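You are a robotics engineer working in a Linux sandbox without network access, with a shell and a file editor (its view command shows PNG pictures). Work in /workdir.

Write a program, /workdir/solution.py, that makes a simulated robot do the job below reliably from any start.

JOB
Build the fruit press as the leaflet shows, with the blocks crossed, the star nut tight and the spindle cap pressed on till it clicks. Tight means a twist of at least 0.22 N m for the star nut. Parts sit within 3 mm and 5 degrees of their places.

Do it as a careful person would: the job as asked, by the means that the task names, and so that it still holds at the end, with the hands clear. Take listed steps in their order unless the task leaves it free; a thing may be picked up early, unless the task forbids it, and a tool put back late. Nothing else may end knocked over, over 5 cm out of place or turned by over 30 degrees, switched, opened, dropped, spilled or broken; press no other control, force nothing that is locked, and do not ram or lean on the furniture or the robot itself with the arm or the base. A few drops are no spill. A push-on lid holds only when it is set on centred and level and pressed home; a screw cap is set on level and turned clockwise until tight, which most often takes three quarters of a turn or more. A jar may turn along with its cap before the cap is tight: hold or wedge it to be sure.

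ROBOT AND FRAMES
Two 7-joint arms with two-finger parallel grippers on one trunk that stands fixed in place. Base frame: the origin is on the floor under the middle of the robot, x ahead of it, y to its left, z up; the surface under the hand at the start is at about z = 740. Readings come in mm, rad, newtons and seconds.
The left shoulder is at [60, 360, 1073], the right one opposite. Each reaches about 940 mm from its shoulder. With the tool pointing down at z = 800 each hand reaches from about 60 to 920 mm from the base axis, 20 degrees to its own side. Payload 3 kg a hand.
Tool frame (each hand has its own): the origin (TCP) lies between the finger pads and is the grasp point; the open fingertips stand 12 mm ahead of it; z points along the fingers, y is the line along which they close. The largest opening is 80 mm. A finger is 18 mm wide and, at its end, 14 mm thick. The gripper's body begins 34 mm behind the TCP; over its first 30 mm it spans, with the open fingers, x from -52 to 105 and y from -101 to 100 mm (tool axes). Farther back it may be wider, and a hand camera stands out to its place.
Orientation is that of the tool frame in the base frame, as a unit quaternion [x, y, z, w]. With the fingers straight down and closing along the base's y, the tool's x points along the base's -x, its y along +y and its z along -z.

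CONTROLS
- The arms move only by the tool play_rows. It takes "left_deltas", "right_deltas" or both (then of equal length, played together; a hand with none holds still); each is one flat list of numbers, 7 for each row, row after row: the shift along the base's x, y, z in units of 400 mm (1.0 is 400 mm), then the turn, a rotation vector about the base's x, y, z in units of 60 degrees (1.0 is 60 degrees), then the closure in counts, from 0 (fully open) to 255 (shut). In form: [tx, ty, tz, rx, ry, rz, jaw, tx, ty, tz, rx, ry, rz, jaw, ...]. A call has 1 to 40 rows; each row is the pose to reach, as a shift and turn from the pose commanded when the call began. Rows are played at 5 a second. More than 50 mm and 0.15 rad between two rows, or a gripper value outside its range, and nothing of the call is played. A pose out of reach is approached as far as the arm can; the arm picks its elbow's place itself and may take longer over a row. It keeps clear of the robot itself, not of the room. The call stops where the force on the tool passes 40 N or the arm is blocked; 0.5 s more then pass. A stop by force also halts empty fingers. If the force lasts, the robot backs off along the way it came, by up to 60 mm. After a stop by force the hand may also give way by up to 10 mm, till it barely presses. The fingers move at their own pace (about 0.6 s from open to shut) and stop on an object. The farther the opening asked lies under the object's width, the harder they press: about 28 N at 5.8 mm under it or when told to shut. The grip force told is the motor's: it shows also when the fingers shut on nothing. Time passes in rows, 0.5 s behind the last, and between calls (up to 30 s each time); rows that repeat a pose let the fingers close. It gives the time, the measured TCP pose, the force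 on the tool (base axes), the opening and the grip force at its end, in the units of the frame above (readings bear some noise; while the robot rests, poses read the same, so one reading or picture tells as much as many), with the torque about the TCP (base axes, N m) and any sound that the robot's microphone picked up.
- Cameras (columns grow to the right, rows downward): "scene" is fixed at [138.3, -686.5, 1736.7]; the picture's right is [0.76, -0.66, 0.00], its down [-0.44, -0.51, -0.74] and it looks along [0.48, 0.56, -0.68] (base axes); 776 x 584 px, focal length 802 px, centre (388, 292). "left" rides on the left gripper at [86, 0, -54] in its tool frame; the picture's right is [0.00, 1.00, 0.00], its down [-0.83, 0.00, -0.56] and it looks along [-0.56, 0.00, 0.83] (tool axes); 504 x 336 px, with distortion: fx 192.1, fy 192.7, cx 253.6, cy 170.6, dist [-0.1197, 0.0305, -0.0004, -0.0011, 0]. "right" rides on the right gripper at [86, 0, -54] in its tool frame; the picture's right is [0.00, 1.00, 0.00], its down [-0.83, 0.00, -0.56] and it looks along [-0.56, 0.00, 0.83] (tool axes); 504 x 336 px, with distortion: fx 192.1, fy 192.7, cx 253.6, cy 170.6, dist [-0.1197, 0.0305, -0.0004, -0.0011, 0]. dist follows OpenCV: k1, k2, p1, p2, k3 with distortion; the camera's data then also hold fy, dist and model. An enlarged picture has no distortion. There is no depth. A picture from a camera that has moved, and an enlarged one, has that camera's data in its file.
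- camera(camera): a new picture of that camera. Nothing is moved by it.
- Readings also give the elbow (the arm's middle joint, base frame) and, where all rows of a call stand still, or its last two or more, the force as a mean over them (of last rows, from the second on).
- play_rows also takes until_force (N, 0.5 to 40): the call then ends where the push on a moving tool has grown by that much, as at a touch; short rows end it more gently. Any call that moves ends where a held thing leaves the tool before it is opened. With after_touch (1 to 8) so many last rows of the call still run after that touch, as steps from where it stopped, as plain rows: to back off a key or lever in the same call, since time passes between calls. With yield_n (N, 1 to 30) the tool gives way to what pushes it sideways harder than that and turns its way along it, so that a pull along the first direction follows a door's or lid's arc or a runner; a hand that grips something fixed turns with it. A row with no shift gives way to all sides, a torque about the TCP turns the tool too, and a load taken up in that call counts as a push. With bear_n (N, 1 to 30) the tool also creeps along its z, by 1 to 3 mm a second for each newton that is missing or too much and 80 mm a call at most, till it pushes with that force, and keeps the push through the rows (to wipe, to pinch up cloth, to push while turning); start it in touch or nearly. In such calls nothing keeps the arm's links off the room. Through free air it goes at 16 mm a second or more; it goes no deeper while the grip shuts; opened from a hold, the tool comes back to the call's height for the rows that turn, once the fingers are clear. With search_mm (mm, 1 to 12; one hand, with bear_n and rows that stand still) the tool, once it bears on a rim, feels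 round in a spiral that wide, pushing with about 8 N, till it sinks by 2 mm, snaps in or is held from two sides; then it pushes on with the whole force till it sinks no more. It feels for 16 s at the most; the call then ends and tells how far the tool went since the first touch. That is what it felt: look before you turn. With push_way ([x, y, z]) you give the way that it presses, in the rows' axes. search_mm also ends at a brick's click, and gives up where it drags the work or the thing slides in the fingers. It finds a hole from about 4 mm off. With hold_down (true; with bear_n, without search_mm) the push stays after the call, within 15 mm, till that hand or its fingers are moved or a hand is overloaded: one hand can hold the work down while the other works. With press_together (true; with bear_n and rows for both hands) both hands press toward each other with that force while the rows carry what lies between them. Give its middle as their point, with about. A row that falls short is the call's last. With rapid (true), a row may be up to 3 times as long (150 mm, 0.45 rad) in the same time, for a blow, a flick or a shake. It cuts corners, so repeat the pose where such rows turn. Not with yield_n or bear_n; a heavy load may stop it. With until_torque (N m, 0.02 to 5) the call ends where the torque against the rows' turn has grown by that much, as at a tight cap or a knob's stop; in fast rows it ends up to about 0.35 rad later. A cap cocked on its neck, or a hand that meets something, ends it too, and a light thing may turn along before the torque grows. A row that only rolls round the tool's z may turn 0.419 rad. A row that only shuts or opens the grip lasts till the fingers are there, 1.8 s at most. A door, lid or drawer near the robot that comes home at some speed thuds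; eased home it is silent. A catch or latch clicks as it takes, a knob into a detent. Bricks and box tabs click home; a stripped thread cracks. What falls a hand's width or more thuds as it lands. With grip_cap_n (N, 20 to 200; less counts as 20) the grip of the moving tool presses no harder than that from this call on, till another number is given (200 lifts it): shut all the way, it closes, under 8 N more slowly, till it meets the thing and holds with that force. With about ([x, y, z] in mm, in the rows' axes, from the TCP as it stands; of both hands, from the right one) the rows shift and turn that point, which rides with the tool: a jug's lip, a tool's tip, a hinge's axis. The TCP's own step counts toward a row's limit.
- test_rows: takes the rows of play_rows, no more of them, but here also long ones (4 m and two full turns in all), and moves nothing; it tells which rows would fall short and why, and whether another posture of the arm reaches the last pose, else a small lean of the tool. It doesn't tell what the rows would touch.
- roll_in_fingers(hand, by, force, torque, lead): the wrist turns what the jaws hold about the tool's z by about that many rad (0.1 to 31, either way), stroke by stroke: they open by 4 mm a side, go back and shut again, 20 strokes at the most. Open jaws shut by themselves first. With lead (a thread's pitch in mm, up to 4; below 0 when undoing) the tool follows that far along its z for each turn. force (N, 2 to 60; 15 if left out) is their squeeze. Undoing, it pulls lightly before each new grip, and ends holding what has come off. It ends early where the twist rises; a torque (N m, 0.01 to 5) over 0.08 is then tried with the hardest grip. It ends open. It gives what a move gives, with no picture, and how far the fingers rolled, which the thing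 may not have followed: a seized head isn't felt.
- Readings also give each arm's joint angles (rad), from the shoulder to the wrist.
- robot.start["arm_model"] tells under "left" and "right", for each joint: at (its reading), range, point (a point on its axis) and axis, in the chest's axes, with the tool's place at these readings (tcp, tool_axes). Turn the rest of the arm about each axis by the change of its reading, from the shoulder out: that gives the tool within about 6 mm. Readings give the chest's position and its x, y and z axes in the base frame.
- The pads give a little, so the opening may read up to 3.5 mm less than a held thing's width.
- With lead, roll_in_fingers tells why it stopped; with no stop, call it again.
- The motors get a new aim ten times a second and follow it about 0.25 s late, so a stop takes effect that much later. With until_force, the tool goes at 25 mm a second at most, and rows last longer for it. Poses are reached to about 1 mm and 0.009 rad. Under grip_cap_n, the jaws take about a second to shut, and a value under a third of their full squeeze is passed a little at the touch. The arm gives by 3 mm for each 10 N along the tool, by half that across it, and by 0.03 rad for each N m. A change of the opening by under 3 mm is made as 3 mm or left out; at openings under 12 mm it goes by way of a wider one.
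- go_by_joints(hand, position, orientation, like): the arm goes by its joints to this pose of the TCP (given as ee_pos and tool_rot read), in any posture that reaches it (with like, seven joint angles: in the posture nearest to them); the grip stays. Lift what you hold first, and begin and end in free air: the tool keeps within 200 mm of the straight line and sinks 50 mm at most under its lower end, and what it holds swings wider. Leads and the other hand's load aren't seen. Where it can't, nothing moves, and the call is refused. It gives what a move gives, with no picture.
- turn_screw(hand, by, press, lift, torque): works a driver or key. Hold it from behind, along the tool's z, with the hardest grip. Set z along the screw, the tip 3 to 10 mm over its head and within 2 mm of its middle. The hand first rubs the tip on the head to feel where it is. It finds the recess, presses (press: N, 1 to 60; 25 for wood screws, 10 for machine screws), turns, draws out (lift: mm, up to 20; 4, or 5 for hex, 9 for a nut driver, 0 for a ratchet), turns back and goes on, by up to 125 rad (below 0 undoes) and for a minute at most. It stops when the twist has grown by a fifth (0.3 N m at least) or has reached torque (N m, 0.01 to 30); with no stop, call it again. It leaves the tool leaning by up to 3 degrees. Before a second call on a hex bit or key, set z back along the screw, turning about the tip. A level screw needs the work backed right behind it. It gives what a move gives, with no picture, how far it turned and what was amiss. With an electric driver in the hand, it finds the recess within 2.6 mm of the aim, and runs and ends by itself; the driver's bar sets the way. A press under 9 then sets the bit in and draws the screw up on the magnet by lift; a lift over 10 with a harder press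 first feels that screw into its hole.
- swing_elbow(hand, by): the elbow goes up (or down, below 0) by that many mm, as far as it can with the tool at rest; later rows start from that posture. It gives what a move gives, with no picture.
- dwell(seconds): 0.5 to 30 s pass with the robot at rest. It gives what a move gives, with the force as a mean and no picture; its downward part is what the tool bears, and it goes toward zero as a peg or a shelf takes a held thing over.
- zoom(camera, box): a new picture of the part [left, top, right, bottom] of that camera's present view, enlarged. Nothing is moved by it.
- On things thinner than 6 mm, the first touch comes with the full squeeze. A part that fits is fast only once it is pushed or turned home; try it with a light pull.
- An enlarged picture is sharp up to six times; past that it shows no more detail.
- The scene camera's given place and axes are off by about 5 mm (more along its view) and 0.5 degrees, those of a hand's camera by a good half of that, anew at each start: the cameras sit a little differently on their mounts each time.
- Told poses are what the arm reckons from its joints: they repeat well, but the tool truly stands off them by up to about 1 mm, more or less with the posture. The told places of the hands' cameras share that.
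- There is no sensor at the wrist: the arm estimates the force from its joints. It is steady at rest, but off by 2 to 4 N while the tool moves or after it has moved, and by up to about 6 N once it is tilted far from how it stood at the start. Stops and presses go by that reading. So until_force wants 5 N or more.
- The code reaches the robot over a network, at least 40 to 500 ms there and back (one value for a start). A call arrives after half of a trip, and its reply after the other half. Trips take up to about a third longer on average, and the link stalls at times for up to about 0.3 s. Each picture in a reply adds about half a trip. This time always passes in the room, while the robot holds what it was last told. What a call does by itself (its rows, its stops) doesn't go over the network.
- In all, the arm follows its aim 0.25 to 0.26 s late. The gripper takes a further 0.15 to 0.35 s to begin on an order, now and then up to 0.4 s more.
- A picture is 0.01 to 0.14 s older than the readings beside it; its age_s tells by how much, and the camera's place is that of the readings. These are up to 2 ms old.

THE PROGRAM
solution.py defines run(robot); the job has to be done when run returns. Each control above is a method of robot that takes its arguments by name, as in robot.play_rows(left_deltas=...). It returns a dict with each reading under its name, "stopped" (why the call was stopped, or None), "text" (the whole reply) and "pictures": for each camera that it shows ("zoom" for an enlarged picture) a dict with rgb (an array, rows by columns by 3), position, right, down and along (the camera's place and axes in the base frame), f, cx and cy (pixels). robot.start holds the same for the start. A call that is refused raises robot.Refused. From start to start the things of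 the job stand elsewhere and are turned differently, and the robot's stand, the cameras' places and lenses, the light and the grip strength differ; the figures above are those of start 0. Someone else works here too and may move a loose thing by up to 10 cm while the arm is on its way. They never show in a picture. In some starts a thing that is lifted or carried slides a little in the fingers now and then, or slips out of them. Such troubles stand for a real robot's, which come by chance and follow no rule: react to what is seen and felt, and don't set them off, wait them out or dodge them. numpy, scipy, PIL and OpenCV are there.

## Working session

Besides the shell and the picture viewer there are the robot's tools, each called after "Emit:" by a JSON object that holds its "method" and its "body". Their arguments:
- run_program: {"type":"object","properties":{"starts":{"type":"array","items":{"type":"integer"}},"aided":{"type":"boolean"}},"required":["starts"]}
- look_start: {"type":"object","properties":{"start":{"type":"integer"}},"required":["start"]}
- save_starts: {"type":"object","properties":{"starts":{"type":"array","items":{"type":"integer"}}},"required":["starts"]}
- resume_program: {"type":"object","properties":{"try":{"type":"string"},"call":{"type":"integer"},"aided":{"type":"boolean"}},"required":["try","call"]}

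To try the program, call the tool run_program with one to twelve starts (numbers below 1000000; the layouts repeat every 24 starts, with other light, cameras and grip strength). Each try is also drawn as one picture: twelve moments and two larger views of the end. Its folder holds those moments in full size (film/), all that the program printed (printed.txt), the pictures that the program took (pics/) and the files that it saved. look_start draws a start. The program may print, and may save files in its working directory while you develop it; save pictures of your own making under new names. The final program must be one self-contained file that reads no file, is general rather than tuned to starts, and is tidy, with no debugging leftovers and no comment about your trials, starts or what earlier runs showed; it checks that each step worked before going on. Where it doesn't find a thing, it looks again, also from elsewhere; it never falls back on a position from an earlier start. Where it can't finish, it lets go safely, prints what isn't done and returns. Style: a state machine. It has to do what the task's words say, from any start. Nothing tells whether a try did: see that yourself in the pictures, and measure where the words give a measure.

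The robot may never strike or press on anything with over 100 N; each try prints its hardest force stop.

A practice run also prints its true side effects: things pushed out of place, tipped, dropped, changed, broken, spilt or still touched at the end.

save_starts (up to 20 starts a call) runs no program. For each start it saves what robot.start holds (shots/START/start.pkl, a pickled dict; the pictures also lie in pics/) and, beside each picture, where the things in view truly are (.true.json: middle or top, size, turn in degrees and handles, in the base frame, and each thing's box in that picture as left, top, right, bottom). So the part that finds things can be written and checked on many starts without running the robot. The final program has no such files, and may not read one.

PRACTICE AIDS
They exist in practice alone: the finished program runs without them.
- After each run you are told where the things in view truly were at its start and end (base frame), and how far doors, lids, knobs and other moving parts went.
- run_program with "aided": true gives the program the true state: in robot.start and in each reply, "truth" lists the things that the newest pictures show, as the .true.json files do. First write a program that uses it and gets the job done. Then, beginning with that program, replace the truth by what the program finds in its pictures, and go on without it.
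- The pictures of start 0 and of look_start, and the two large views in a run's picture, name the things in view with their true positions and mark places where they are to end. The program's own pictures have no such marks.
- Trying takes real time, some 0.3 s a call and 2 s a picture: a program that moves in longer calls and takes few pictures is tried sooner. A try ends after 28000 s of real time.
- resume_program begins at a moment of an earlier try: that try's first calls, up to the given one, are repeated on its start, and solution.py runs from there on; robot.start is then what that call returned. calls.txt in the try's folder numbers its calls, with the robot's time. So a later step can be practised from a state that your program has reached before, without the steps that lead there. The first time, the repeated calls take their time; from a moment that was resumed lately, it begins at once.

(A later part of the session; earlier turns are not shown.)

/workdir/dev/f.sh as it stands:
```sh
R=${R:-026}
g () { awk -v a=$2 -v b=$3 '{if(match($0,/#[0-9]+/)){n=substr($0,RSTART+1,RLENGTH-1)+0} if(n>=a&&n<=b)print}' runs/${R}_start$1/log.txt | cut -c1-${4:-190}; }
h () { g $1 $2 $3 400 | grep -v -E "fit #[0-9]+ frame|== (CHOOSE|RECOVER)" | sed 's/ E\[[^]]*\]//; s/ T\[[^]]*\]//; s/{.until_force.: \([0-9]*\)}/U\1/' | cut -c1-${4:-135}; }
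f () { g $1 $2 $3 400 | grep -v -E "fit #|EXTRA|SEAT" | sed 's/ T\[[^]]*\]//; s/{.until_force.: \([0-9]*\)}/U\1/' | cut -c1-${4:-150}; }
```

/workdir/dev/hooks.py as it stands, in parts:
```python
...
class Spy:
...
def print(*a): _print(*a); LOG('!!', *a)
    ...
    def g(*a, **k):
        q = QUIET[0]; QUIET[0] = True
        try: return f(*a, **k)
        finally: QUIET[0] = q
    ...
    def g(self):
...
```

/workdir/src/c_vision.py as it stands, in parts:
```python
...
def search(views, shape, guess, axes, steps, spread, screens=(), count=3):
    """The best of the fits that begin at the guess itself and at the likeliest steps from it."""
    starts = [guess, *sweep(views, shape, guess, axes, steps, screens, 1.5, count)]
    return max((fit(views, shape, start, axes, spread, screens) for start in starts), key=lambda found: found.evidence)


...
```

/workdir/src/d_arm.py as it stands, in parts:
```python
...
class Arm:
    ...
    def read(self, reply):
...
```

```bash
cd /workdir; cat > dev/q1.py <<'EOF'
import re,glob,sys,collections
rows=collections.defaultdict(list)
for f in sorted(glob.glob('/workdir/runs/0[2-9]*/log.txt')):
    run=f.split('/')[-2]
    if int(run[:3])<int(sys.argv[1]): continue
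    L=open(f).read().split('\n');cur=None
    for l in L:
        m=re.match(r'== PICK #(\d+) \S+ \S+ (.*?) (left|right) grip (\d+)',l)
        if m: cur=dict(run=run,n=m[1],kind=m[2],grip=int(m[4]),w=None,lost=False);rows[(m[2],int(m[4]))].append(cur);continue
        if cur:
            m=re.search(r' w([\d.]+) g(\d+)',l)
            if m and int(m[2])>15 and cur['w'] is None: cur['w']=float(m[1])
            if 'held thing left the tool' in l and l.startswith('!!'): cur['lost']=l.split()[1]
for k in sorted(rows):
    r=[x for x in rows[k] if x['w'] is not None]
    if not r: continue
    ws=sorted(x['w'] for x in r)
    print(k,len(r),'lost',sum(bool(x['lost']) for x in r),'w',ws[0],ws[len(ws)//2],ws[-1],[(x['run'][:3]+'/'+x['run'][9:],x['n'],x['w'],x['lost']) for x in r if x['lost']][:8] if k[0]!='stave' or k[1] else '')
EOF
python dev/q1.py 27
```

```text
('block', 0) 85 lost 5 w 29.2 29.4 29.7 [('029/45', '498', 29.5, 'pick:'), ('029/46', '529', 29.4, 'insert:'), ('031/46', '636', 29.4, 'insert:'), ('033/59', '678', 29.5, 'pick:'), ('038/63', '529', 29.4, 'insert:')]
('block', 2) 1 lost 1 w 29.6 29.6 29.6 [('038/63', '723', 29.6, 'gauge:')]
('block', 3) 1 lost 0 w 17.3 17.3 17.3 []
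('block', 4) 1 lost 0 w 17.3 17.3 17.3 []
('block', 6) 1 lost 0 w 29.4 29.4 29.4 []
('drain plate', 0) 54 lost 1 w 23.6 24.2 24.6 [('033/57', '109', 23.9, 'insert:')]
('frame', 2) 56 lost 0 w 13.1 13.2 13.3 []
('half plate', 0) 98 lost 6 w 21.1 21.3 21.6 [('027/19', '144', 21.4, 'insert:'), ('029/40', '110', 21.4, 'pick:'), ('033/51', '129', 21.4, 'insert:'), ('033/59', '109', 21.2, 'insert:'), ('033/59', '145', 21.2, 'insert:'), ('038/63', '122', 21.2, 'insert:')]
('half plate', 8) 2 lost 0 w 21.6 21.6 21.6 []
('half plate', 12) 45 lost 4 w 21.3 21.5 21.8 [('027/16', '105', 21.6, 'set_down:'), ('029/43', '244', 21.5, 'set_down:'), ('033/49', '132', 21.5, 'set_down:'), ('033/56', '145', 21.6, 'set_down:')]
('spindle cap', 2) 29 lost 1 w 20.7 21.1 21.3 [('038/62', '754', 21.3, 'insert:')]
('spindle cap', 3) 6 lost 0 w 20.7 21.0 21.1 []
('spindle cap', 5) 5 lost 0 w 20.8 21.0 21.1 []
('spindle cap', 6) 3 lost 0 w 21.1 21.2 21.5 []
('spindle cap', 7) 2 lost 0 w 21.2 21.5 21.5 []
('star nut', 1) 1 lost 0 w 57.8 57.8 57.8 []
('star nut', 2) 24 lost 1 w 57.4 57.6 57.9 [('038/60', '717', 57.6, 'insert:')]
('star nut', 3) 12 lost 0 w 57.5 57.6 57.8 []
('star nut', 4) 2 lost 0 w 57.5 57.6 57.6 []
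('star nut', 5) 1 lost 0 w 45.8 45.8 45.8 []
('star nut', 6) 1 lost 0 w 45.6 45.6 45.6 []
('star nut', 10) 1 lost 0 w 12.8 12.8 12.8 []
('stave', 0) 449 lost 13 w 7.1 7.5 7.7 
('stave', 1) 2 lost 0 w 27.2 27.4 27.4 []
('stave', 2) 1 lost 0 w 26.7 26.7 26.7 []
('stave', 3) 2 lost 0 w 26.8 27.2 27.2 []
('stave', 4) 3 lost 0 w 7.2 7.6 7.6 []
('stave', 5) 5 lost 0 w 7.2 7.6 7.7 []
('stave', 6) 16 lost 0 w 0.0 0.0 7.6 []
('washer', 2) 32 lost 3 w 30.0 30.6 31.2 [('027/14', '540', 30.4, 'insert:'), ('033/51', '623', 31.0, 'pick:'), ('038/60', '628', 30.4, 'insert:')]
('washer', 3) 6 lost 0 w 30.2 30.8 30.9 []
('washer', 4) 5 lost 0 w 30.2 30.4 30.8 []
('washer', 7) 2 lost 1 w 29.9 29.9 29.9 [('038/61', '591', 29.9, 'pick:')]
('washer', 8) 1 lost 0 w 0.0 0.0 0.0 []
```

```bash
cd /workdir; grep -m1 "found" runs/038_start61/log.txt | cut -c1-400; grep "found" runs/038_start61/log.txt | sed -n 2p | cut -c1-500;  R=038; . dev/f.sh; grep -n -E "^!!|== PICK|== DRAG|examined|found" runs/038_start68/log.txt | cut -c1-220 | sed 's/found.*\]\] /found /' | tail -60
```

```text
   found [('frame', [744, 14, 742])] []
   found [('frame', [742, 13, 742]), ('rack', [782, 288, 750]), ('drain plate', [799, -187, 742]), ('half plate', [823, -313, 742]), ('half plate', [743, -325, 742]), ('block', [634, -211, 742]), ('block', [699, -199, 742]), ('star nut', [550, 284, 742]), ('washer', [939, 405, 742]), ('spindle cap', [909, 300, 742])] ['(909.2 300.3 742.0|0.0 -0.0 -0.0)']
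352:== PICK #191 t435 cpu125 half plate right grip 0 (679.3 -279.9 743.6|-0.0 -0.0 59.4) -> (0.0 -0.0 63.5|0.0 -0.0 0.0) cost 2.1
410:== PICK #216 t484 cpu133 stave left grip 0 (745.8 239.6 750.0|-0.0 -0.0 179.8) -> (45.8 33.3 59.5|-0.0 0.0 -54.0) cost 0.8
437:!! insert: the left arm stopped on its way: stopped in row 4 (left hand): the held thing left the tool; the commanded pose is now the measured one
487:   found [('frame', [628, 22, 740]), ('drain plate', [628, 22, 798]), ('half plate', [628, 22, 805]), ('half plate', [628, 22, 804]), ('rack', [784, 339, 750]), ('block', [630, -156, 742]), ('block', [695, -151, 742]
489:== PICK #266 t565 cpu218 stave left grip 0 (820.8 239.3 750.0|-0.0 -0.0 179.8) -> (45.8 33.3 59.5|-0.0 0.0 -54.0) cost 0.8
548:== PICK #291 t638 cpu222 stave left grip 0 (745.9 289.6 750.0|-0.0 -0.0 179.8) -> (-45.8 -33.3 59.5|-0.0 -0.0 -54.0) cost 0.8
609:== PICK #316 t678 cpu225 stave left grip 0 (820.9 289.3 750.0|-0.0 -0.0 179.8) -> (17.5 53.9 59.5|-0.0 0.0 -18.0) cost 0.8
669:== PICK #341 t718 cpu228 stave left grip 0 (746.1 339.6 750.0|-0.0 -0.0 179.8) -> (-17.5 -53.9 59.5|-0.0 -0.0 -18.0) cost 0.8
736:== PICK #369 t763 cpu231 stave left grip 0 (821.1 339.3 750.0|-0.0 -0.0 179.8) -> (56.7 0.0 59.5|-0.0 -0.0 -90.0) cost 0.8
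799:== PICK #394 t803 cpu233 stave left grip 0 (821.3 389.3 750.0|-0.0 -0.0 179.8) -> (17.5 -53.9 59.5|0.0 0.0 18.0) cost 0.9
822:!! insert: the left arm stopped on its way: stopped in row 5 (left hand): the held thing left the tool; the commanded pose is now the measured one
872:   found [('frame', [629, 22, 741]), ('drain plate', [629, 22, 799]), ('half plate', [629, 22, 805]), ('half plate', [629, 22, 805]), ('rack', [784, 339, 750]), ('block', [630, -156, 742]), ('block', [695, -151, 742]
874:== PICK #443 t877 cpu293 stave left grip 0 (746.3 389.6 750.0|-0.0 -0.0 179.8) -> (17.5 -53.9 59.5|0.0 0.0 18.0) cost 0.9
916:!! SLID? 460 stave 7.2 7.2
932:!! GAUGED (0.0 -0.0 -0.0|-0.0 0.0 0.0) step 11
952:!! SLID? 474 stave 7.2 7.2
968:!! GAUGED (0.0 -0.0 -0.0|-0.0 0.0 0.0) step 11
1011:== PICK #497 t998 cpu300 stave left grip 0 (821.5 439.3 750.0|-0.0 -0.0 179.8) -> (-56.7 0.0 59.5|-0.0 -0.0 -90.0) cost 0.9
1071:== PICK #522 t1039 cpu303 stave left grip 0 (746.5 439.6 750.0|-0.0 -0.0 179.8) -> (45.8 -33.3 59.5|0.0 -0.0 -126.0) cost 0.9
1157:   examined (818.1 226.1 787.8|0.7 -89.9 1.1)
1159:== PICK #555 t1095 cpu332 stave left grip 4 (818.1 226.1 787.8|0.7 -89.9 1.1) -> (620.0 260.0 750.0|0.0 0.0 30.0) cost 3.6
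1200:== PICK #573 t1151 cpu340 stave right grip 0 (621.0 260.4 749.2|0.0 -0.0 -151.2) -> (-45.8 33.3 59.5|0.0 -0.0 -126.0) cost 0.8
1230:!! insert: the right arm stopped on its way: stopped in row 6 (right hand): the held thing left the tool; the commanded pose is now the measured one
1286:   found [('frame', [630, 22, 741]), ('drain plate', [630, 22, 799]), ('half plate', [630, 22, 805]), ('half plate', [630, 22, 805]), ('rack', [784, 339, 750]), ('block', [630, -156, 742]), ('block', [695, -151, 742
1313:   examined (695.3 -108.8 752.5|12.6 -124.4 124.8)
1337:   examined (591.4 160.7 755.6|-8.1 -89.7 -7.8)
1339:== PICK #649 t1322 cpu464 stave right grip 5 (591.4 160.7 755.6|-8.1 -89.7 -7.8) -> (620.0 260.0 750.0|-0.0 -0.0 -150.0) cost 3.9
1363:!! pick: the fingers met something over the stave
1416:   found [('frame', [630, 22, 741]), ('drain plate', [630, 22, 799]), ('half plate', [630, 22, 805]), ('half plate', [630, 22, 805]), ('rack', [784, 339, 750]), ('block', [630, -156, 742]), ('block', [695, -151, 742
1441:   examined (591.6 160.9 756.1|-8.1 -89.4 -7.9)
1443:== PICK #711 t1484 cpu581 stave right grip 5 (591.6 160.9 756.1|-8.1 -89.4 -7.9) -> (620.0 260.0 750.0|-0.0 -0.0 -150.0) cost 3.8
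1466:!! pick: the fingers met something over the stave
1519:   found [('frame', [630, 22, 741]), ('drain plate', [630, 22, 799]), ('half plate', [630, 22, 805]), ('half plate', [630, 22, 805]), ('rack', [784, 339, 750]), ('block', [630, -156, 742]), ('block', [695, -151, 742
1546:   examined (591.5 160.7 756.2|-8.0 -89.7 -7.9)
1548:== PICK #772 t1642 cpu687 stave right grip 5 (591.5 160.7 756.2|-8.0 -89.7 -7.9) -> (620.0 260.0 750.0|-0.0 -0.0 -150.0) cost 3.8
1571:!! pick: the fingers met something over the stave
1624:   found [('frame', [630, 22, 741]), ('drain plate', [630, 22, 799]), ('half plate', [630, 22, 805]), ('half plate', [630, 22, 805]), ('rack', [784, 339, 750]), ('block', [630, -156, 742]), ('block', [695, -151, 742
1648:   examined (591.5 160.9 756.0|-7.9 -89.6 -7.9)
1650:== PICK #833 t1800 cpu799 stave right grip 5 (591.5 160.9 756.0|-7.9 -89.6 -7.9) -> (620.0 260.0 750.0|-0.0 -0.0 -150.0) cost 3.8
1700:== PICK #857 t1870 cpu806 stave right grip 0 (619.3 260.0 749.9|-0.0 0.0 -150.3) -> (-45.8 33.3 59.5|0.0 -0.0 -126.0) cost 0.8
1761:== PICK #883 t1913 cpu810 stave right grip 3 (695.3 -108.8 752.5|12.6 -124.4 124.8) -> (780.0 -240.0 742.0|0.0 0.0 -60.0) cost 7.7
1783:!! pick: the fingers met something over the stave
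1836:   found [('frame', [628, 22, 740]), ('drain plate', [628, 22, 798]), ('half plate', [628, 22, 805]), ('half plate', [628, 22, 804]), ('rack', [784, 339, 750]), ('block', [630, -156, 742]), ('block', [695, -151, 742
1838:!! no stave is in sight
1889:   found [('frame', [628, 22, 740]), ('drain plate', [628, 22, 798]), ('half plate', [628, 22, 805]), ('half plate', [628, 22, 804]), ('rack', [784, 339, 750]), ('block', [630, -156, 742]), ('block', [695, -151, 742
1912:   examined (695.1 -109.4 751.6|12.9 -124.0 124.9)
1914:== PICK #981 t2139 cpu1009 stave right grip 3 (695.1 -109.4 751.6|12.9 -124.0 124.9) -> (780.0 -240.0 742.0|0.0 0.0 -60.0) cost 7.7
1929:!! pick: the fingers met something over the stave
1982:   found [('frame', [628, 22, 740]), ('drain plate', [628, 22, 798]), ('half plate', [628, 22, 805]), ('half plate', [628, 22, 804]), ('rack', [784, 339, 750]), ('block', [630, -156, 742]), ('block', [695, -151, 742
1984:!! no stave is in sight
2034:   found [('frame', [628, 22, 740]), ('drain plate', [628, 22, 798]), ('half plate', [628, 22, 805]), ('half plate', [628, 22, 804]), ('rack', [784, 339, 750]), ('block', [630, -156, 742]), ('block', [695, -151, 742
2058:!! examine: the stave is not there
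2109:   found [('frame', [628, 22, 740]), ('drain plate', [628, 22, 798]), ('half plate', [628, 22, 805]), ('half plate', [628, 22, 804]), ('rack', [784, 339, 750]), ('block', [630, -156, 742]), ('block', [695, -151, 742
2134:!! examine: the stave is not there
2187:   found [('frame', [628, 22, 740]), ('drain plate', [628, 22, 798]), ('half plate', [628, 22, 805]), ('half plate', [628, 22, 804]), ('rack', [784, 339, 750]), ('block', [630, -156, 742]), ('block', [695, -151, 742
2216:!! examine: the stave is not there
2267:   found [('frame', [628, 22, 740]), ('drain plate', [628, 22, 798]), ('half plate', [628, 22, 805]), ('half plate', [628, 22, 804]), ('rack', [784, 339, 750]), ('block', [630, -156, 742]), ('block', [695, -151, 742
2269:!! no stave is in sight
2319:   found [('frame', [628, 22, 740]), ('drain plate', [628, 22, 798]), ('half plate', [628, 22, 805]), ('half plate', [628, 22, 804]), ('rack', [784, 339, 750]), ('block', [630, -156, 742]), ('block', [695, -151, 742
2335:!! Not done: 1 x stave not in place; 2 x block not in place; 1 x washer not in place; 1 x star nut not in place; 1 x spindle cap not in place; the star nut is not tight; the cap has not clicked
```

```bash
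cd /workdir; R=038; . dev/f.sh; grep "found" runs/038_start68/log.txt | sed 's/.*\])\] //' | cut -c1-100; f 68 649 665 200; cat dev/v6.py; cat dev/lib.py; ls runs/038_start68/ov | grep jpg | tr '\n' ' ' | cut -c 1-2000
```

```text
[]
['(901.4 364.8 742.0|0.0 -0.0 -0.0)']
['(815.6 224.4 784.0|0.7 -90.0 0.7)']
['(691.6 -106.1 764.0|-3.8 125.5 -125.5)']
['(511.0 174.6 756.1|122.1 -10.6 122.1)']
['(512.7 175.1 756.1|121.9 -10.9 121.9)']
['(512.4 176.5 756.1|121.8 -11.1 121.8)']
['(512.5 175.2 756.1|121.9 -10.9 121.9)']
['(901.4 364.8 742.0|0.0 -0.0 -0.0)']
['(694.0 -112.0 764.1|-4.1 125.4 -125.4)']
['(901.4 364.8 742.0|0.0 -0.0 -0.0)']
['(690.9 -98.5 760.0|0.0 0.0 2.1)']
['(506.3 -667.9 746.0|-0.5 -127.0 127.0)']
['(820.2 249.9 770.0|-0.0 0.0 1.9)']
['(901.4 364.8 742.0|0.0 -0.0 -0.0)']
['(901.4 364.8 742.0|0.0 -0.0 -0.0)']
== CHOOSE #649 t1322 cpu461
== PICK #649 t1322 cpu464 stave right grip 5 (591.4 160.7 755.6|-8.1 -89.7 -7.8) -> (620.0 260.0 750.0|-0.0 -0.0 -150.0) cost 3.9
  #650 t1349 l rows 5  -> [490.9, 191.6, 1059.8] F[0.1, 1.8, 0.2] w79.8 g0 E[  87  347 1398] Q[ 0.3 -0.2  0.   2.3  0.   1.2 -0. ]  
  #651 go_by_joints {'hand': 'left', 'position': array([ 429.95,  419.89, 1059.98]), 'orientation': array([ 0.71,  0.71, -0.  ,  0.  ]), 'like': array([-0.16,  0.4 ,  0.  ,  1.9 ,  0.  ,  0.7 , -1.73]
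  #652 t1354 r rows 7  -> [463.7, -211.7, 980.4] F[0.7, -1.3, 0.0] w20.1 g0 E[  59 -329 1398] Q[ 0.  -0.2  0.4  2.6 -0.3  0.8 -1.4]  
  #653 t1357 r rows 7  -> [498.1, -2.6, 900.7] F[0.0, -0.7, 0.4] w20.1 g0 E[ 216 -273 1347] Q[ 0.3  0.3  0.5  2.2 -1.   0.9 -1. ]  
  #654 t1359 r rows 6  -> [525.4, 171.9, 834.5] F[-0.3, -0.2, -0.4] w20.1 g0 E[ 272 -175 1239] Q[ 0.6  0.8  0.5  1.7 -1.5  1.  -1. ]  
  #655 t1360 r rows 2  -> [525.9, 171.9, 823.2] F[0.7, 0.2, 0.7] w20.1 g0 E[ 275 -174 1233] Q[ 0.6  0.8  0.5  1.7 -1.5  1.  -1. ]  
  #657 t1368 r rows 12 U10 -> [527.5, 170.4, 773.6] F[0.6, 0.8, 0.2] w20.1 g0 E[ 284 -161 1203] Q[ 0.6  0.9  0.4  1.6 -1.6  0.9 -0.9]  
  #659 t1369 r rows 2  -> [528.5, 172.1, 773.2] F[-0.1, 1.2, -0.2] w20.1 g0 E[ 283 -159 1201] Q[ 0.6  0.9  0.4  1.6 -1.6  0.9 -0.9]  
  #660 t1370 r rows 2  -> [528.1, 171.0, 773.4] F[0.1, 1.1, -1.3] w20.1 g0 E[ 283 -159 1202] Q[ 0.6  0.9  0.4  1.6 -1.6  0.9 -0.9]  
  #661 t1373 r rows 7 U8 -> [528.1, 171.0, 754.7] F[0.8, -0.4, 0.8] w20.1 g0 E[ 286 -155 1189] Q[ 0.6  1.   0.4  1.6 -1.6  0.9 -0.9] row 7 (right hand): the force on the tool changed by as muc 
!! pick: the fingers met something over the stave
== RECOVER #661 t1373 cpu469
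  #662 t1376 r rows 12  -> [528.5, 170.8, 1009.9] F[0.3, 0.0, -1.5] w20.1 g0 E[ 227 -219 1315] Q[ 0.5  0.5  0.6  1.7 -1.2  1.1 -1.3]  
== SURVEY #662 t1376 cpu469
  #663 t1377 r rows 4  -> [528.5, 170.8, 1059.9] F[0.4, 0.4, -1.5] w20.1 g0 E[ 214 -227 1328] Q[ 0.5  0.4  0.6  1.7 -1.2  1.1 -1.4]  
  #664 go_by_joints {'hand': 'right', 'position': array([ 431.31, -420.84, 1060.06]), 'orientation': array([-0.71,  0.71,  0.  ,  0.  ]), 'like': array([-0.16,  0.4 ,  0.  ,  1.9 ,  0.  ,  0.7 , -1.73
  #665 t1382 l rows 8  -> [548.3, 398.6, 1053.3] F[-0.9, 1.3, 1.2] w79.8 g0 E[  60  359 1400] Q[-0.  -0.3  0.   2.5 -0.3  0.7 -2.2]  
import cv2,numpy as np,sys
r=sys.argv[1];ims=[cv2.resize(cv2.imread('/workdir/runs/%s/ov/%04d.jpg'%(r,int(n))),(756,504)) for n in sys.argv[2:]]
c=2 if len(ims)<=4 else 3
if c==3: ims=[cv2.resize(i,(600,400),interpolation=cv2.INTER_AREA) for i in ims]
while len(ims)%c: ims.append(ims[0]*0)
cv2.imwrite('/workdir/dev/m.png',np.vstack([np.hstack(ims[i:i+c]) for i in range(0,len(ims),c)]))
import pickle,sys,time,glob,os
for _f in sorted(glob.glob('/workdir/src/*.py')): exec(compile(open(_f).read(),_f,'exec'))
np.set_printoptions(suppress=True,linewidth=200,precision=2)
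def P(T): return '(%.1f %.1f %.1f y%.1f)'%(*place_of(T),np.degrees(yaw_of(T)))
def V(run,n): return View(*pickle.load(open(glob.glob(f'/workdir/runs/{run}*/ov/{n:04d}.pkl')[0],'rb')))
def overlay(v,items,sc=2):
    im=cv2.resize(np.ascontiguousarray(v.picture['rgb'][...,::-1]),(504*sc,336*sc),interpolation=cv2.INTER_CUBIC);f=np.array([504*sc/v.image.shape[1],336*sc/v.image.shape[0]])
    for sh,T,scr in items:
        for p in v.pixels(apply(T,v.edges_of(sh,T,scr)[0])): cv2.circle(im,tuple(np.round(((p+.5)*f-.5)*16).astype(int)),14,(255,0,255),-1,cv2.LINE_AA,4)
    return im
def tile(ims,cols):
    ims=list(ims)
    while len(ims)%cols: ims.append(ims[0]*0)
    cv2.imwrite('/workdir/dev/m.png',np.vstack([np.hstack(ims[i:i+cols]) for i in range(0,len(ims),cols)]))
def dims(make,p0,obs,round_=False):
    """fit sizes with the height fixed; obs: (view,pose,screens)"""
    p=np.array(p0,float);poses=[o[1] for o in obs]
    for it in range(4):
        sh=make(*p);J=[];R=[];W=[];n=len(p)
        for i,(v,_,scr) in enumerate(obs):
            T=poses[i]=v.fit(sh,poses[i],shift(*place_of(poses[i])),(3,3,1e-3,1e-5,1e-5,1e-5 if round_ else .05),scr,(4,3,2)).pose
            eye=apply(inv(T),place_of(v.camera));pts,tan=sh.edges(eye);ok=~sh.hides(pts,eye)&v.sees(apply(T,pts),scr)
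            px=v.pixels(apply(T,pts[ok]));ways=v.ways(pts[ok],tan[ok],T);ac=turned(ways,PI/2);off,st=v.nearest_edges(px,ways,3)
            j=np.zeros((len(px),n+2*len(obs)))
            for k in range(n):
                q=make(*(p+1e-3*np.eye(n)[k])).edges(eye)[0]
                if len(q)==len(pts): j[:,k]=((v.pixels(apply(T,q[ok]))-px)*ac).sum(1)/1e-3
            for k in range(2): j[:,n+2*i+k]=((v.pixels(apply(T,pts[ok])+1e-3*np.eye(3)[k])-px)*ac).sum(1)/1e-3
            J.append(j);R.append(off);W.append(np.minimum(st/15,1)/(1+(off/1.2)**2))
        J,R,W=np.vstack(J),np.hstack(R),np.hstack(W)
        p+=np.linalg.solve(J.T@(J*W[:,None])+2*np.eye(J.shape[1]),J.T@(W*R))[:n]
    return p
def B(run,call=None,state=''):
    """the builder as it was saved"""
    d=glob.glob(f'/workdir/runs/{run}' if run.endswith('/') else f'/workdir/runs/{run}*')[0]
    f=sorted(glob.glob(d+'/st/%s_%s*.pkl'%('%04d'%call if call is not None else '[0-9]*',state)))[-1]
    t={}
    for n,v in globals().items():
        if isinstance(v,(type,Shape)): t['g:'+n]=v
        if isinstance(v,Kind):
            t['k:'+n]=v;t['s:'+n]=v.shape
            for i,g in enumerate(v.grips+v.shifting_grips): t['p:%s:%d'%(n,i)]=g
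    for i,s in enumerate(STEPS): t['t:%d'%i]=s
    for s in State: t['e:'+s.name]=s
    t['w']=WRENCH;t['robot']=None
    for s,l in pickle.load(open(d+'/st/lens.pkl','rb')).items(): t['lens:'+s]=l
    class Up(pickle.Unpickler):
        def persistent_load(self,k): return t.get(k)
    b=Up(open(f,'rb')).load();b.bench.room=b.bench.room.astype(float);b.bench.__dict__.setdefault('vanished',[]);[x.__dict__.setdefault('shunned',[]) for x in b.bench.things()]
    return b
0018.jpg 0020.jpg 0023.jpg 0026.jpg 0028.jpg 0030.jpg 0035.jpg 0037.jpg 0040.jpg 0043.jpg 0045.jpg 0047.jpg 0075.jpg 0077.jpg 0079.jpg 0085.jpg 0089.jpg 0091.jpg 0093.jpg 0098.jpg 0105.jpg 0107.jpg 0109.jpg 0115.jpg 0120.jpg 0122.jpg 0124.jpg 0130.jpg 0132.jpg 0141.jpg 0146.jpg 0148.jpg 0150.jpg 0158.jpg 0160.jpg 0167.jpg 0172.jpg 0174.jpg 0176.jpg 0185.jpg 0191.jpg 0196.jpg 0198.jpg 0200.jpg 0208.jpg 0210.jpg 0216.jpg 0221.jpg 0223.jpg 0225.jpg 0271.jpg 0273.jpg 0276.jpg 0281.jpg 0283.jpg 0291.jpg 0295.jpg 0297.jpg 0299.jpg 0304.jpg 0307.jpg 0316.jpg 0319.jpg 0321.jpg 0323.jpg 0331.jpg 0334.jpg 0341.jpg 0345.jpg 0347.jpg 0349.jpg 0359.jpg 0362.jpg 0369.jpg 0374.jpg 0376.jpg 0378.jpg 0385.jpg 0388.jpg 0394.jpg 0399.jpg 0401.jpg 0403.jpg 0448.jpg 0450.jpg 0453.jpg 0460.jpg 0467.jpg 0468.jpg 0474.jpg 0481.jpg 0482.jpg 0488.jpg 0491.jpg 0497.jpg 0502.jpg 0504.jpg 0506.jpg 0513.jpg 0516.jpg 0522.jpg 0526.jpg 0528.jpg 0530.jpg 0537.jpg 0540.jpg 0546.jpg 0549.jpg 0552.jpg 0555.jpg 0557.jpg 0559.jpg 0562.jpg 0568.jpg 0573.jpg 0580.jpg 0582.jpg 0584.jpg 0632.jpg 0635.jpg 0638.jpg 0643.jpg 0646.jpg 0649.jpg 0656.jpg 0658.jpg 0705.jpg 0708.jpg 0711.jpg 0718.jpg 0720.jpg 0766.jpg 0769.jpg 0772.jpg 0779.jpg 0781.jpg 0827.jpg 0830.jpg 0833.jpg 0840.jpg 0842.jpg 0844.jpg 0852.jpg 0857.jpg 0862.jpg 0864.jpg 0866.jpg 0873.jpg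 0877.jpg 0883.jpg 0889.jpg 0891.jpg 0975.jpg 0978.jpg 0981.jpg 0984.jpg 0986.jpg 1068.jpg 1071.jpg 1074.jpg 1115.jpg 1118.jpg 1121.jpg 1165.jpg 1168.jpg 1171.jpg 
```

View /workdir/runs/038_start68/film.png

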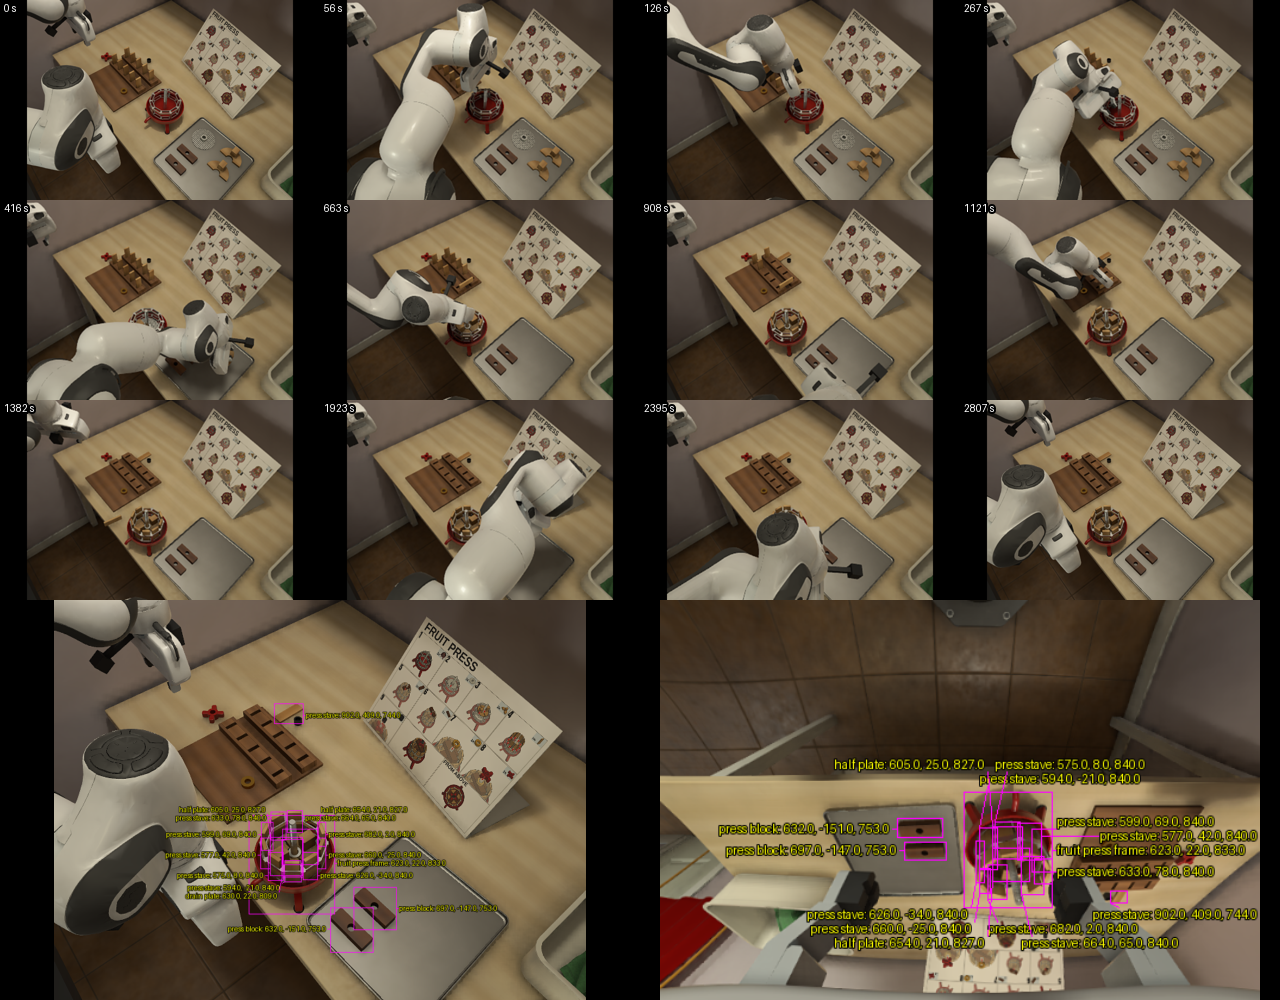

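```bash
cd /workdir; R=038; . dev/f.sh; g 68 655 661 260; g 68 717 723 260 | grep -v fit; g 68 779 784 260 | grep -v fit; g 68 840 848 260 | grep -v fit; grep -n "#661\|#660" runs/038_start68/calls.txt | head; sed -n 659,664p runs/038_start68/calls.txt | cut -c1-300
```

```text
  #655 t1360 r rows 2  -> [525.9, 171.9, 823.2] F[0.7, 0.2, 0.7] T[-0.09, 0.23, -0.43] w20.1 g0 E[ 275 -174 1233] Q[ 0.6  0.8  0.5  1.7 -1.5  1.  -1. ]  
    EXTRA ['stops so far: 2, the hardest at 40 N']
    fit #656 stave 0.81/112 (592.3 160.6 741.0|-8.2 -89.7 -7.9)
    fit #656 stave 0.89/118 (584.3 162.1 734.7|-8.1 -89.7 -7.8)
  #657 t1368 r rows 12 {'until_force': 10} -> [527.5, 170.4, 773.6] F[0.6, 0.8, 0.2] T[-0.04, 0.15, -0.39] w20.1 g0 E[ 284 -161 1203] Q[ 0.6  0.9  0.4  1.6 -1.6  0.9 -0.9]  
    EXTRA ['stops so far: 2, the hardest at 40 N']
    fit #658 stave 0.71/105 (593.5 160.1 736.8|-8.1 -89.7 -7.8)
    fit #658 stave 0.81/102 (593.9 160.4 742.9|-8.0 -89.7 -7.7)
  #659 t1369 r rows 2  -> [528.5, 172.1, 773.2] F[-0.1, 1.2, -0.2] T[-0.14, 0.0, -0.39] w20.1 g0 E[ 283 -159 1201] Q[ 0.6  0.9  0.4  1.6 -1.6  0.9 -0.9]  
    EXTRA ['stops so far: 2, the hardest at 40 N']
  #660 t1370 r rows 2  -> [528.1, 171.0, 773.4] F[0.1, 1.1, -1.3] T[-0.16, -0.03, -0.33] w20.1 g0 E[ 283 -159 1202] Q[ 0.6  0.9  0.4  1.6 -1.6  0.9 -0.9]  
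    EXTRA ['stops so far: 2, the hardest at 40 N']
  #661 t1373 r rows 7 {'until_force': 8} -> [528.1, 171.0, 754.7] F[0.8, -0.4, 0.8] T[-0.07, 0.17, -0.51] w20.1 g0 E[ 286 -155 1189] Q[ 0.6  1.   0.4  1.6 -1.6  0.9 -0.9] row 7 (right hand): the force on the tool changed by as muc 
    EXTRA ['stops so far: 2, the hardest at 40 N']
!! pick: the fingers met something over the stave
== RECOVER #661 t1373 cpu469
  #717 t1520 r rows 2  -> [526.7, 172.8, 824.7] F[-0.6, -0.9, 1.7] T[-0.05, 0.04, -0.34] w20.1 g0 E[ 274 -173 1233] Q[ 0.6  0.8  0.5  1.7 -1.5  1.  -1. ]  
    EXTRA ['stops so far: 2, the hardest at 40 N']
  #719 t1528 r rows 12 {'until_force': 10} -> [528.6, 170.9, 772.8] F[-0.1, 1.4, 0.4] T[-0.19, 0.1, -0.54] w20.1 g0 E[ 283 -159 1202] Q[ 0.6  0.9  0.4  1.6 -1.6  0.9 -0.9]  
    EXTRA ['stops so far: 2, the hardest at 40 N']
  #721 t1529 r rows 2  -> [531.6, 171.0, 772.6] F[-0.1, 1.4, -0.3] T[-0.23, 0.03, -0.61] w20.1 g0 E[ 284 -159 1200] Q[ 0.6  0.9  0.4  1.6 -1.6  0.9 -0.9]  
    EXTRA ['stops so far: 2, the hardest at 40 N']
  #722 t1532 r rows 9 {'until_force': 8} -> [532.2, 171.8, 754.6] F[0.6, -0.2, -0.7] T[-0.17, -0.07, -0.44] w20.1 g0 E[ 286 -154 1187] Q[ 0.6  1.   0.4  1.6 -1.6  0.9 -0.9] row 8 (right hand): the force on the tool changed by as muc 
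    EXTRA ['stops so far: 2, the hardest at 40 N']
!! pick: the fingers met something over the stave
== RECOVER #722 t1532 cpu585
  #723 t1535 r rows 12  -> [531.6, 171.5, 1010.2] F[1.1, 0.6, -1.1] T[-0.25, -0.03, -0.41] w20.1 g0 E[ 228 -216 1313] Q[ 0.5  0.5  0.6  1.7 -1.2  1.1 -1.3]  
    EXTRA ['stops so far: 2, the hardest at 40 N']
== SURVEY #723 t1535 cpu585
  #780 t1686 r rows 12 {'until_force': 10} -> [527.7, 171.2, 773.7] F[1.0, 0.1, -0.7] T[-0.1, -0.09, -0.25] w20.1 g0 E[ 284 -160 1201] Q[ 0.6  0.9  0.4  1.6 -1.6  0.9 -0.9]  
    EXTRA ['stops so far: 2, the hardest at 40 N']
  #782 t1687 r rows 2  -> [529.3, 171.3, 773.5] F[1.7, 0.0, 1.0] T[-0.04, 0.01, -0.22] w20.1 g0 E[ 285 -160 1201] Q[ 0.6  0.9  0.4  1.6 -1.6  0.9 -0.9]  
    EXTRA ['stops so far: 2, the hardest at 40 N']
  #783 t1690 r rows 7 {'until_force': 8} -> [528.3, 171.5, 754.6] F[0.5, 0.9, 0.2] T[-0.14, 0.03, -0.38] w20.1 g0 E[ 286 -155 1189] Q[ 0.6  1.   0.4  1.6 -1.6  0.9 -0.9] row 7 (right hand): the force on the tool changed by as muc 
    EXTRA ['stops so far: 2, the hardest at 40 N']
!! pick: the fingers met something over the stave
== RECOVER #783 t1690 cpu692
  #784 t1693 r rows 12  -> [528.8, 171.2, 1010.5] F[0.5, 1.1, -1.1] T[-0.22, -0.1, -0.58] w20.1 g0 E[ 228 -219 1315] Q[ 0.5  0.5  0.6  1.7 -1.3  1.  -1.3]  
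    EXTRA ['stops so far: 2, the hardest at 40 N']
== SURVEY #784 t1693 cpu692
  #841 t1843 r rows 8 {'until_force': 10} -> [524.4, 172.8, 790.7] F[-0.3, 0.4, 0.8] T[-0.04, 0.08, -0.34] w20.1 g0 E[ 281 -164 1213] Q[ 0.6  0.9  0.4  1.6 -1.6  1.  -0.9]  
    EXTRA ['stops so far: 2, the hardest at 40 N']
  #843 t1846 r rows 8 {'until_force': 8} -> [524.4, 172.2, 764.2] F[1.8, 0.3, -0.3] T[-0.07, 0.08, -0.43] w20.1 g0 E[ 285 -158 1197] Q[ 0.6  0.9  0.4  1.6 -1.6  0.9 -0.9]  
    EXTRA ['stops so far: 2, the hardest at 40 N']
  #845 t1848 r rows 3  -> [524.4, 172.1, 764.1] F[1.8, 0.4, -0.1] T[-0.08, 0.09, -0.44] w7.2 g43 E[ 285 -158 1197] Q[ 0.6  0.9  0.4  1.6 -1.6  0.9 -0.9]  
    EXTRA ['stops so far: 2, the hardest at 40 N']
  #846 t1850 r rows 5  -> [524.4, 172.2, 790.4] F[0.9, 1.1, -0.6] T[-0.15, 0.1, -0.44] w7.2 g43 E[ 280 -164 1214] Q[ 0.6  0.9  0.4  1.6 -1.6  0.9 -0.9]  
    EXTRA ['stops so far: 2, the hardest at 40 N']
== SET_DOWN #846 t1850 cpu805
  #847 t1851 r rows 3  -> [523.9, 172.3, 856.7] F[0.9, 0.3, -0.6] T[-0.29, 0.0, -0.24] w7.2 g43 E[ 265 -181 1253] Q[ 0.6  0.8  0.5  1.7 -1.5  1.  -1. ]  
    EXTRA ['stops so far: 2, the hardest at 40 N']
  #848 t1854 r rows 9  -> [555.3, 200.9, 864.3] F[-1.8, -1.3, 0.5] T[0.05, -0.2, -0.15] w7.2 g43 E[ 301 -165 1175] Q[ 0.5  1.   0.6  1.1 -0.8  1.3 -0.9]  
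    EXTRA ['stops so far: 2, the hardest at 40 N']
659 1369.4 s play_rows
660 1370.5 s play_rows
661 1372.7 s play_rows
662 1375.8 s play_rows
663 1377.3 s play_rows
664 1379.9 s go_by_joints
```

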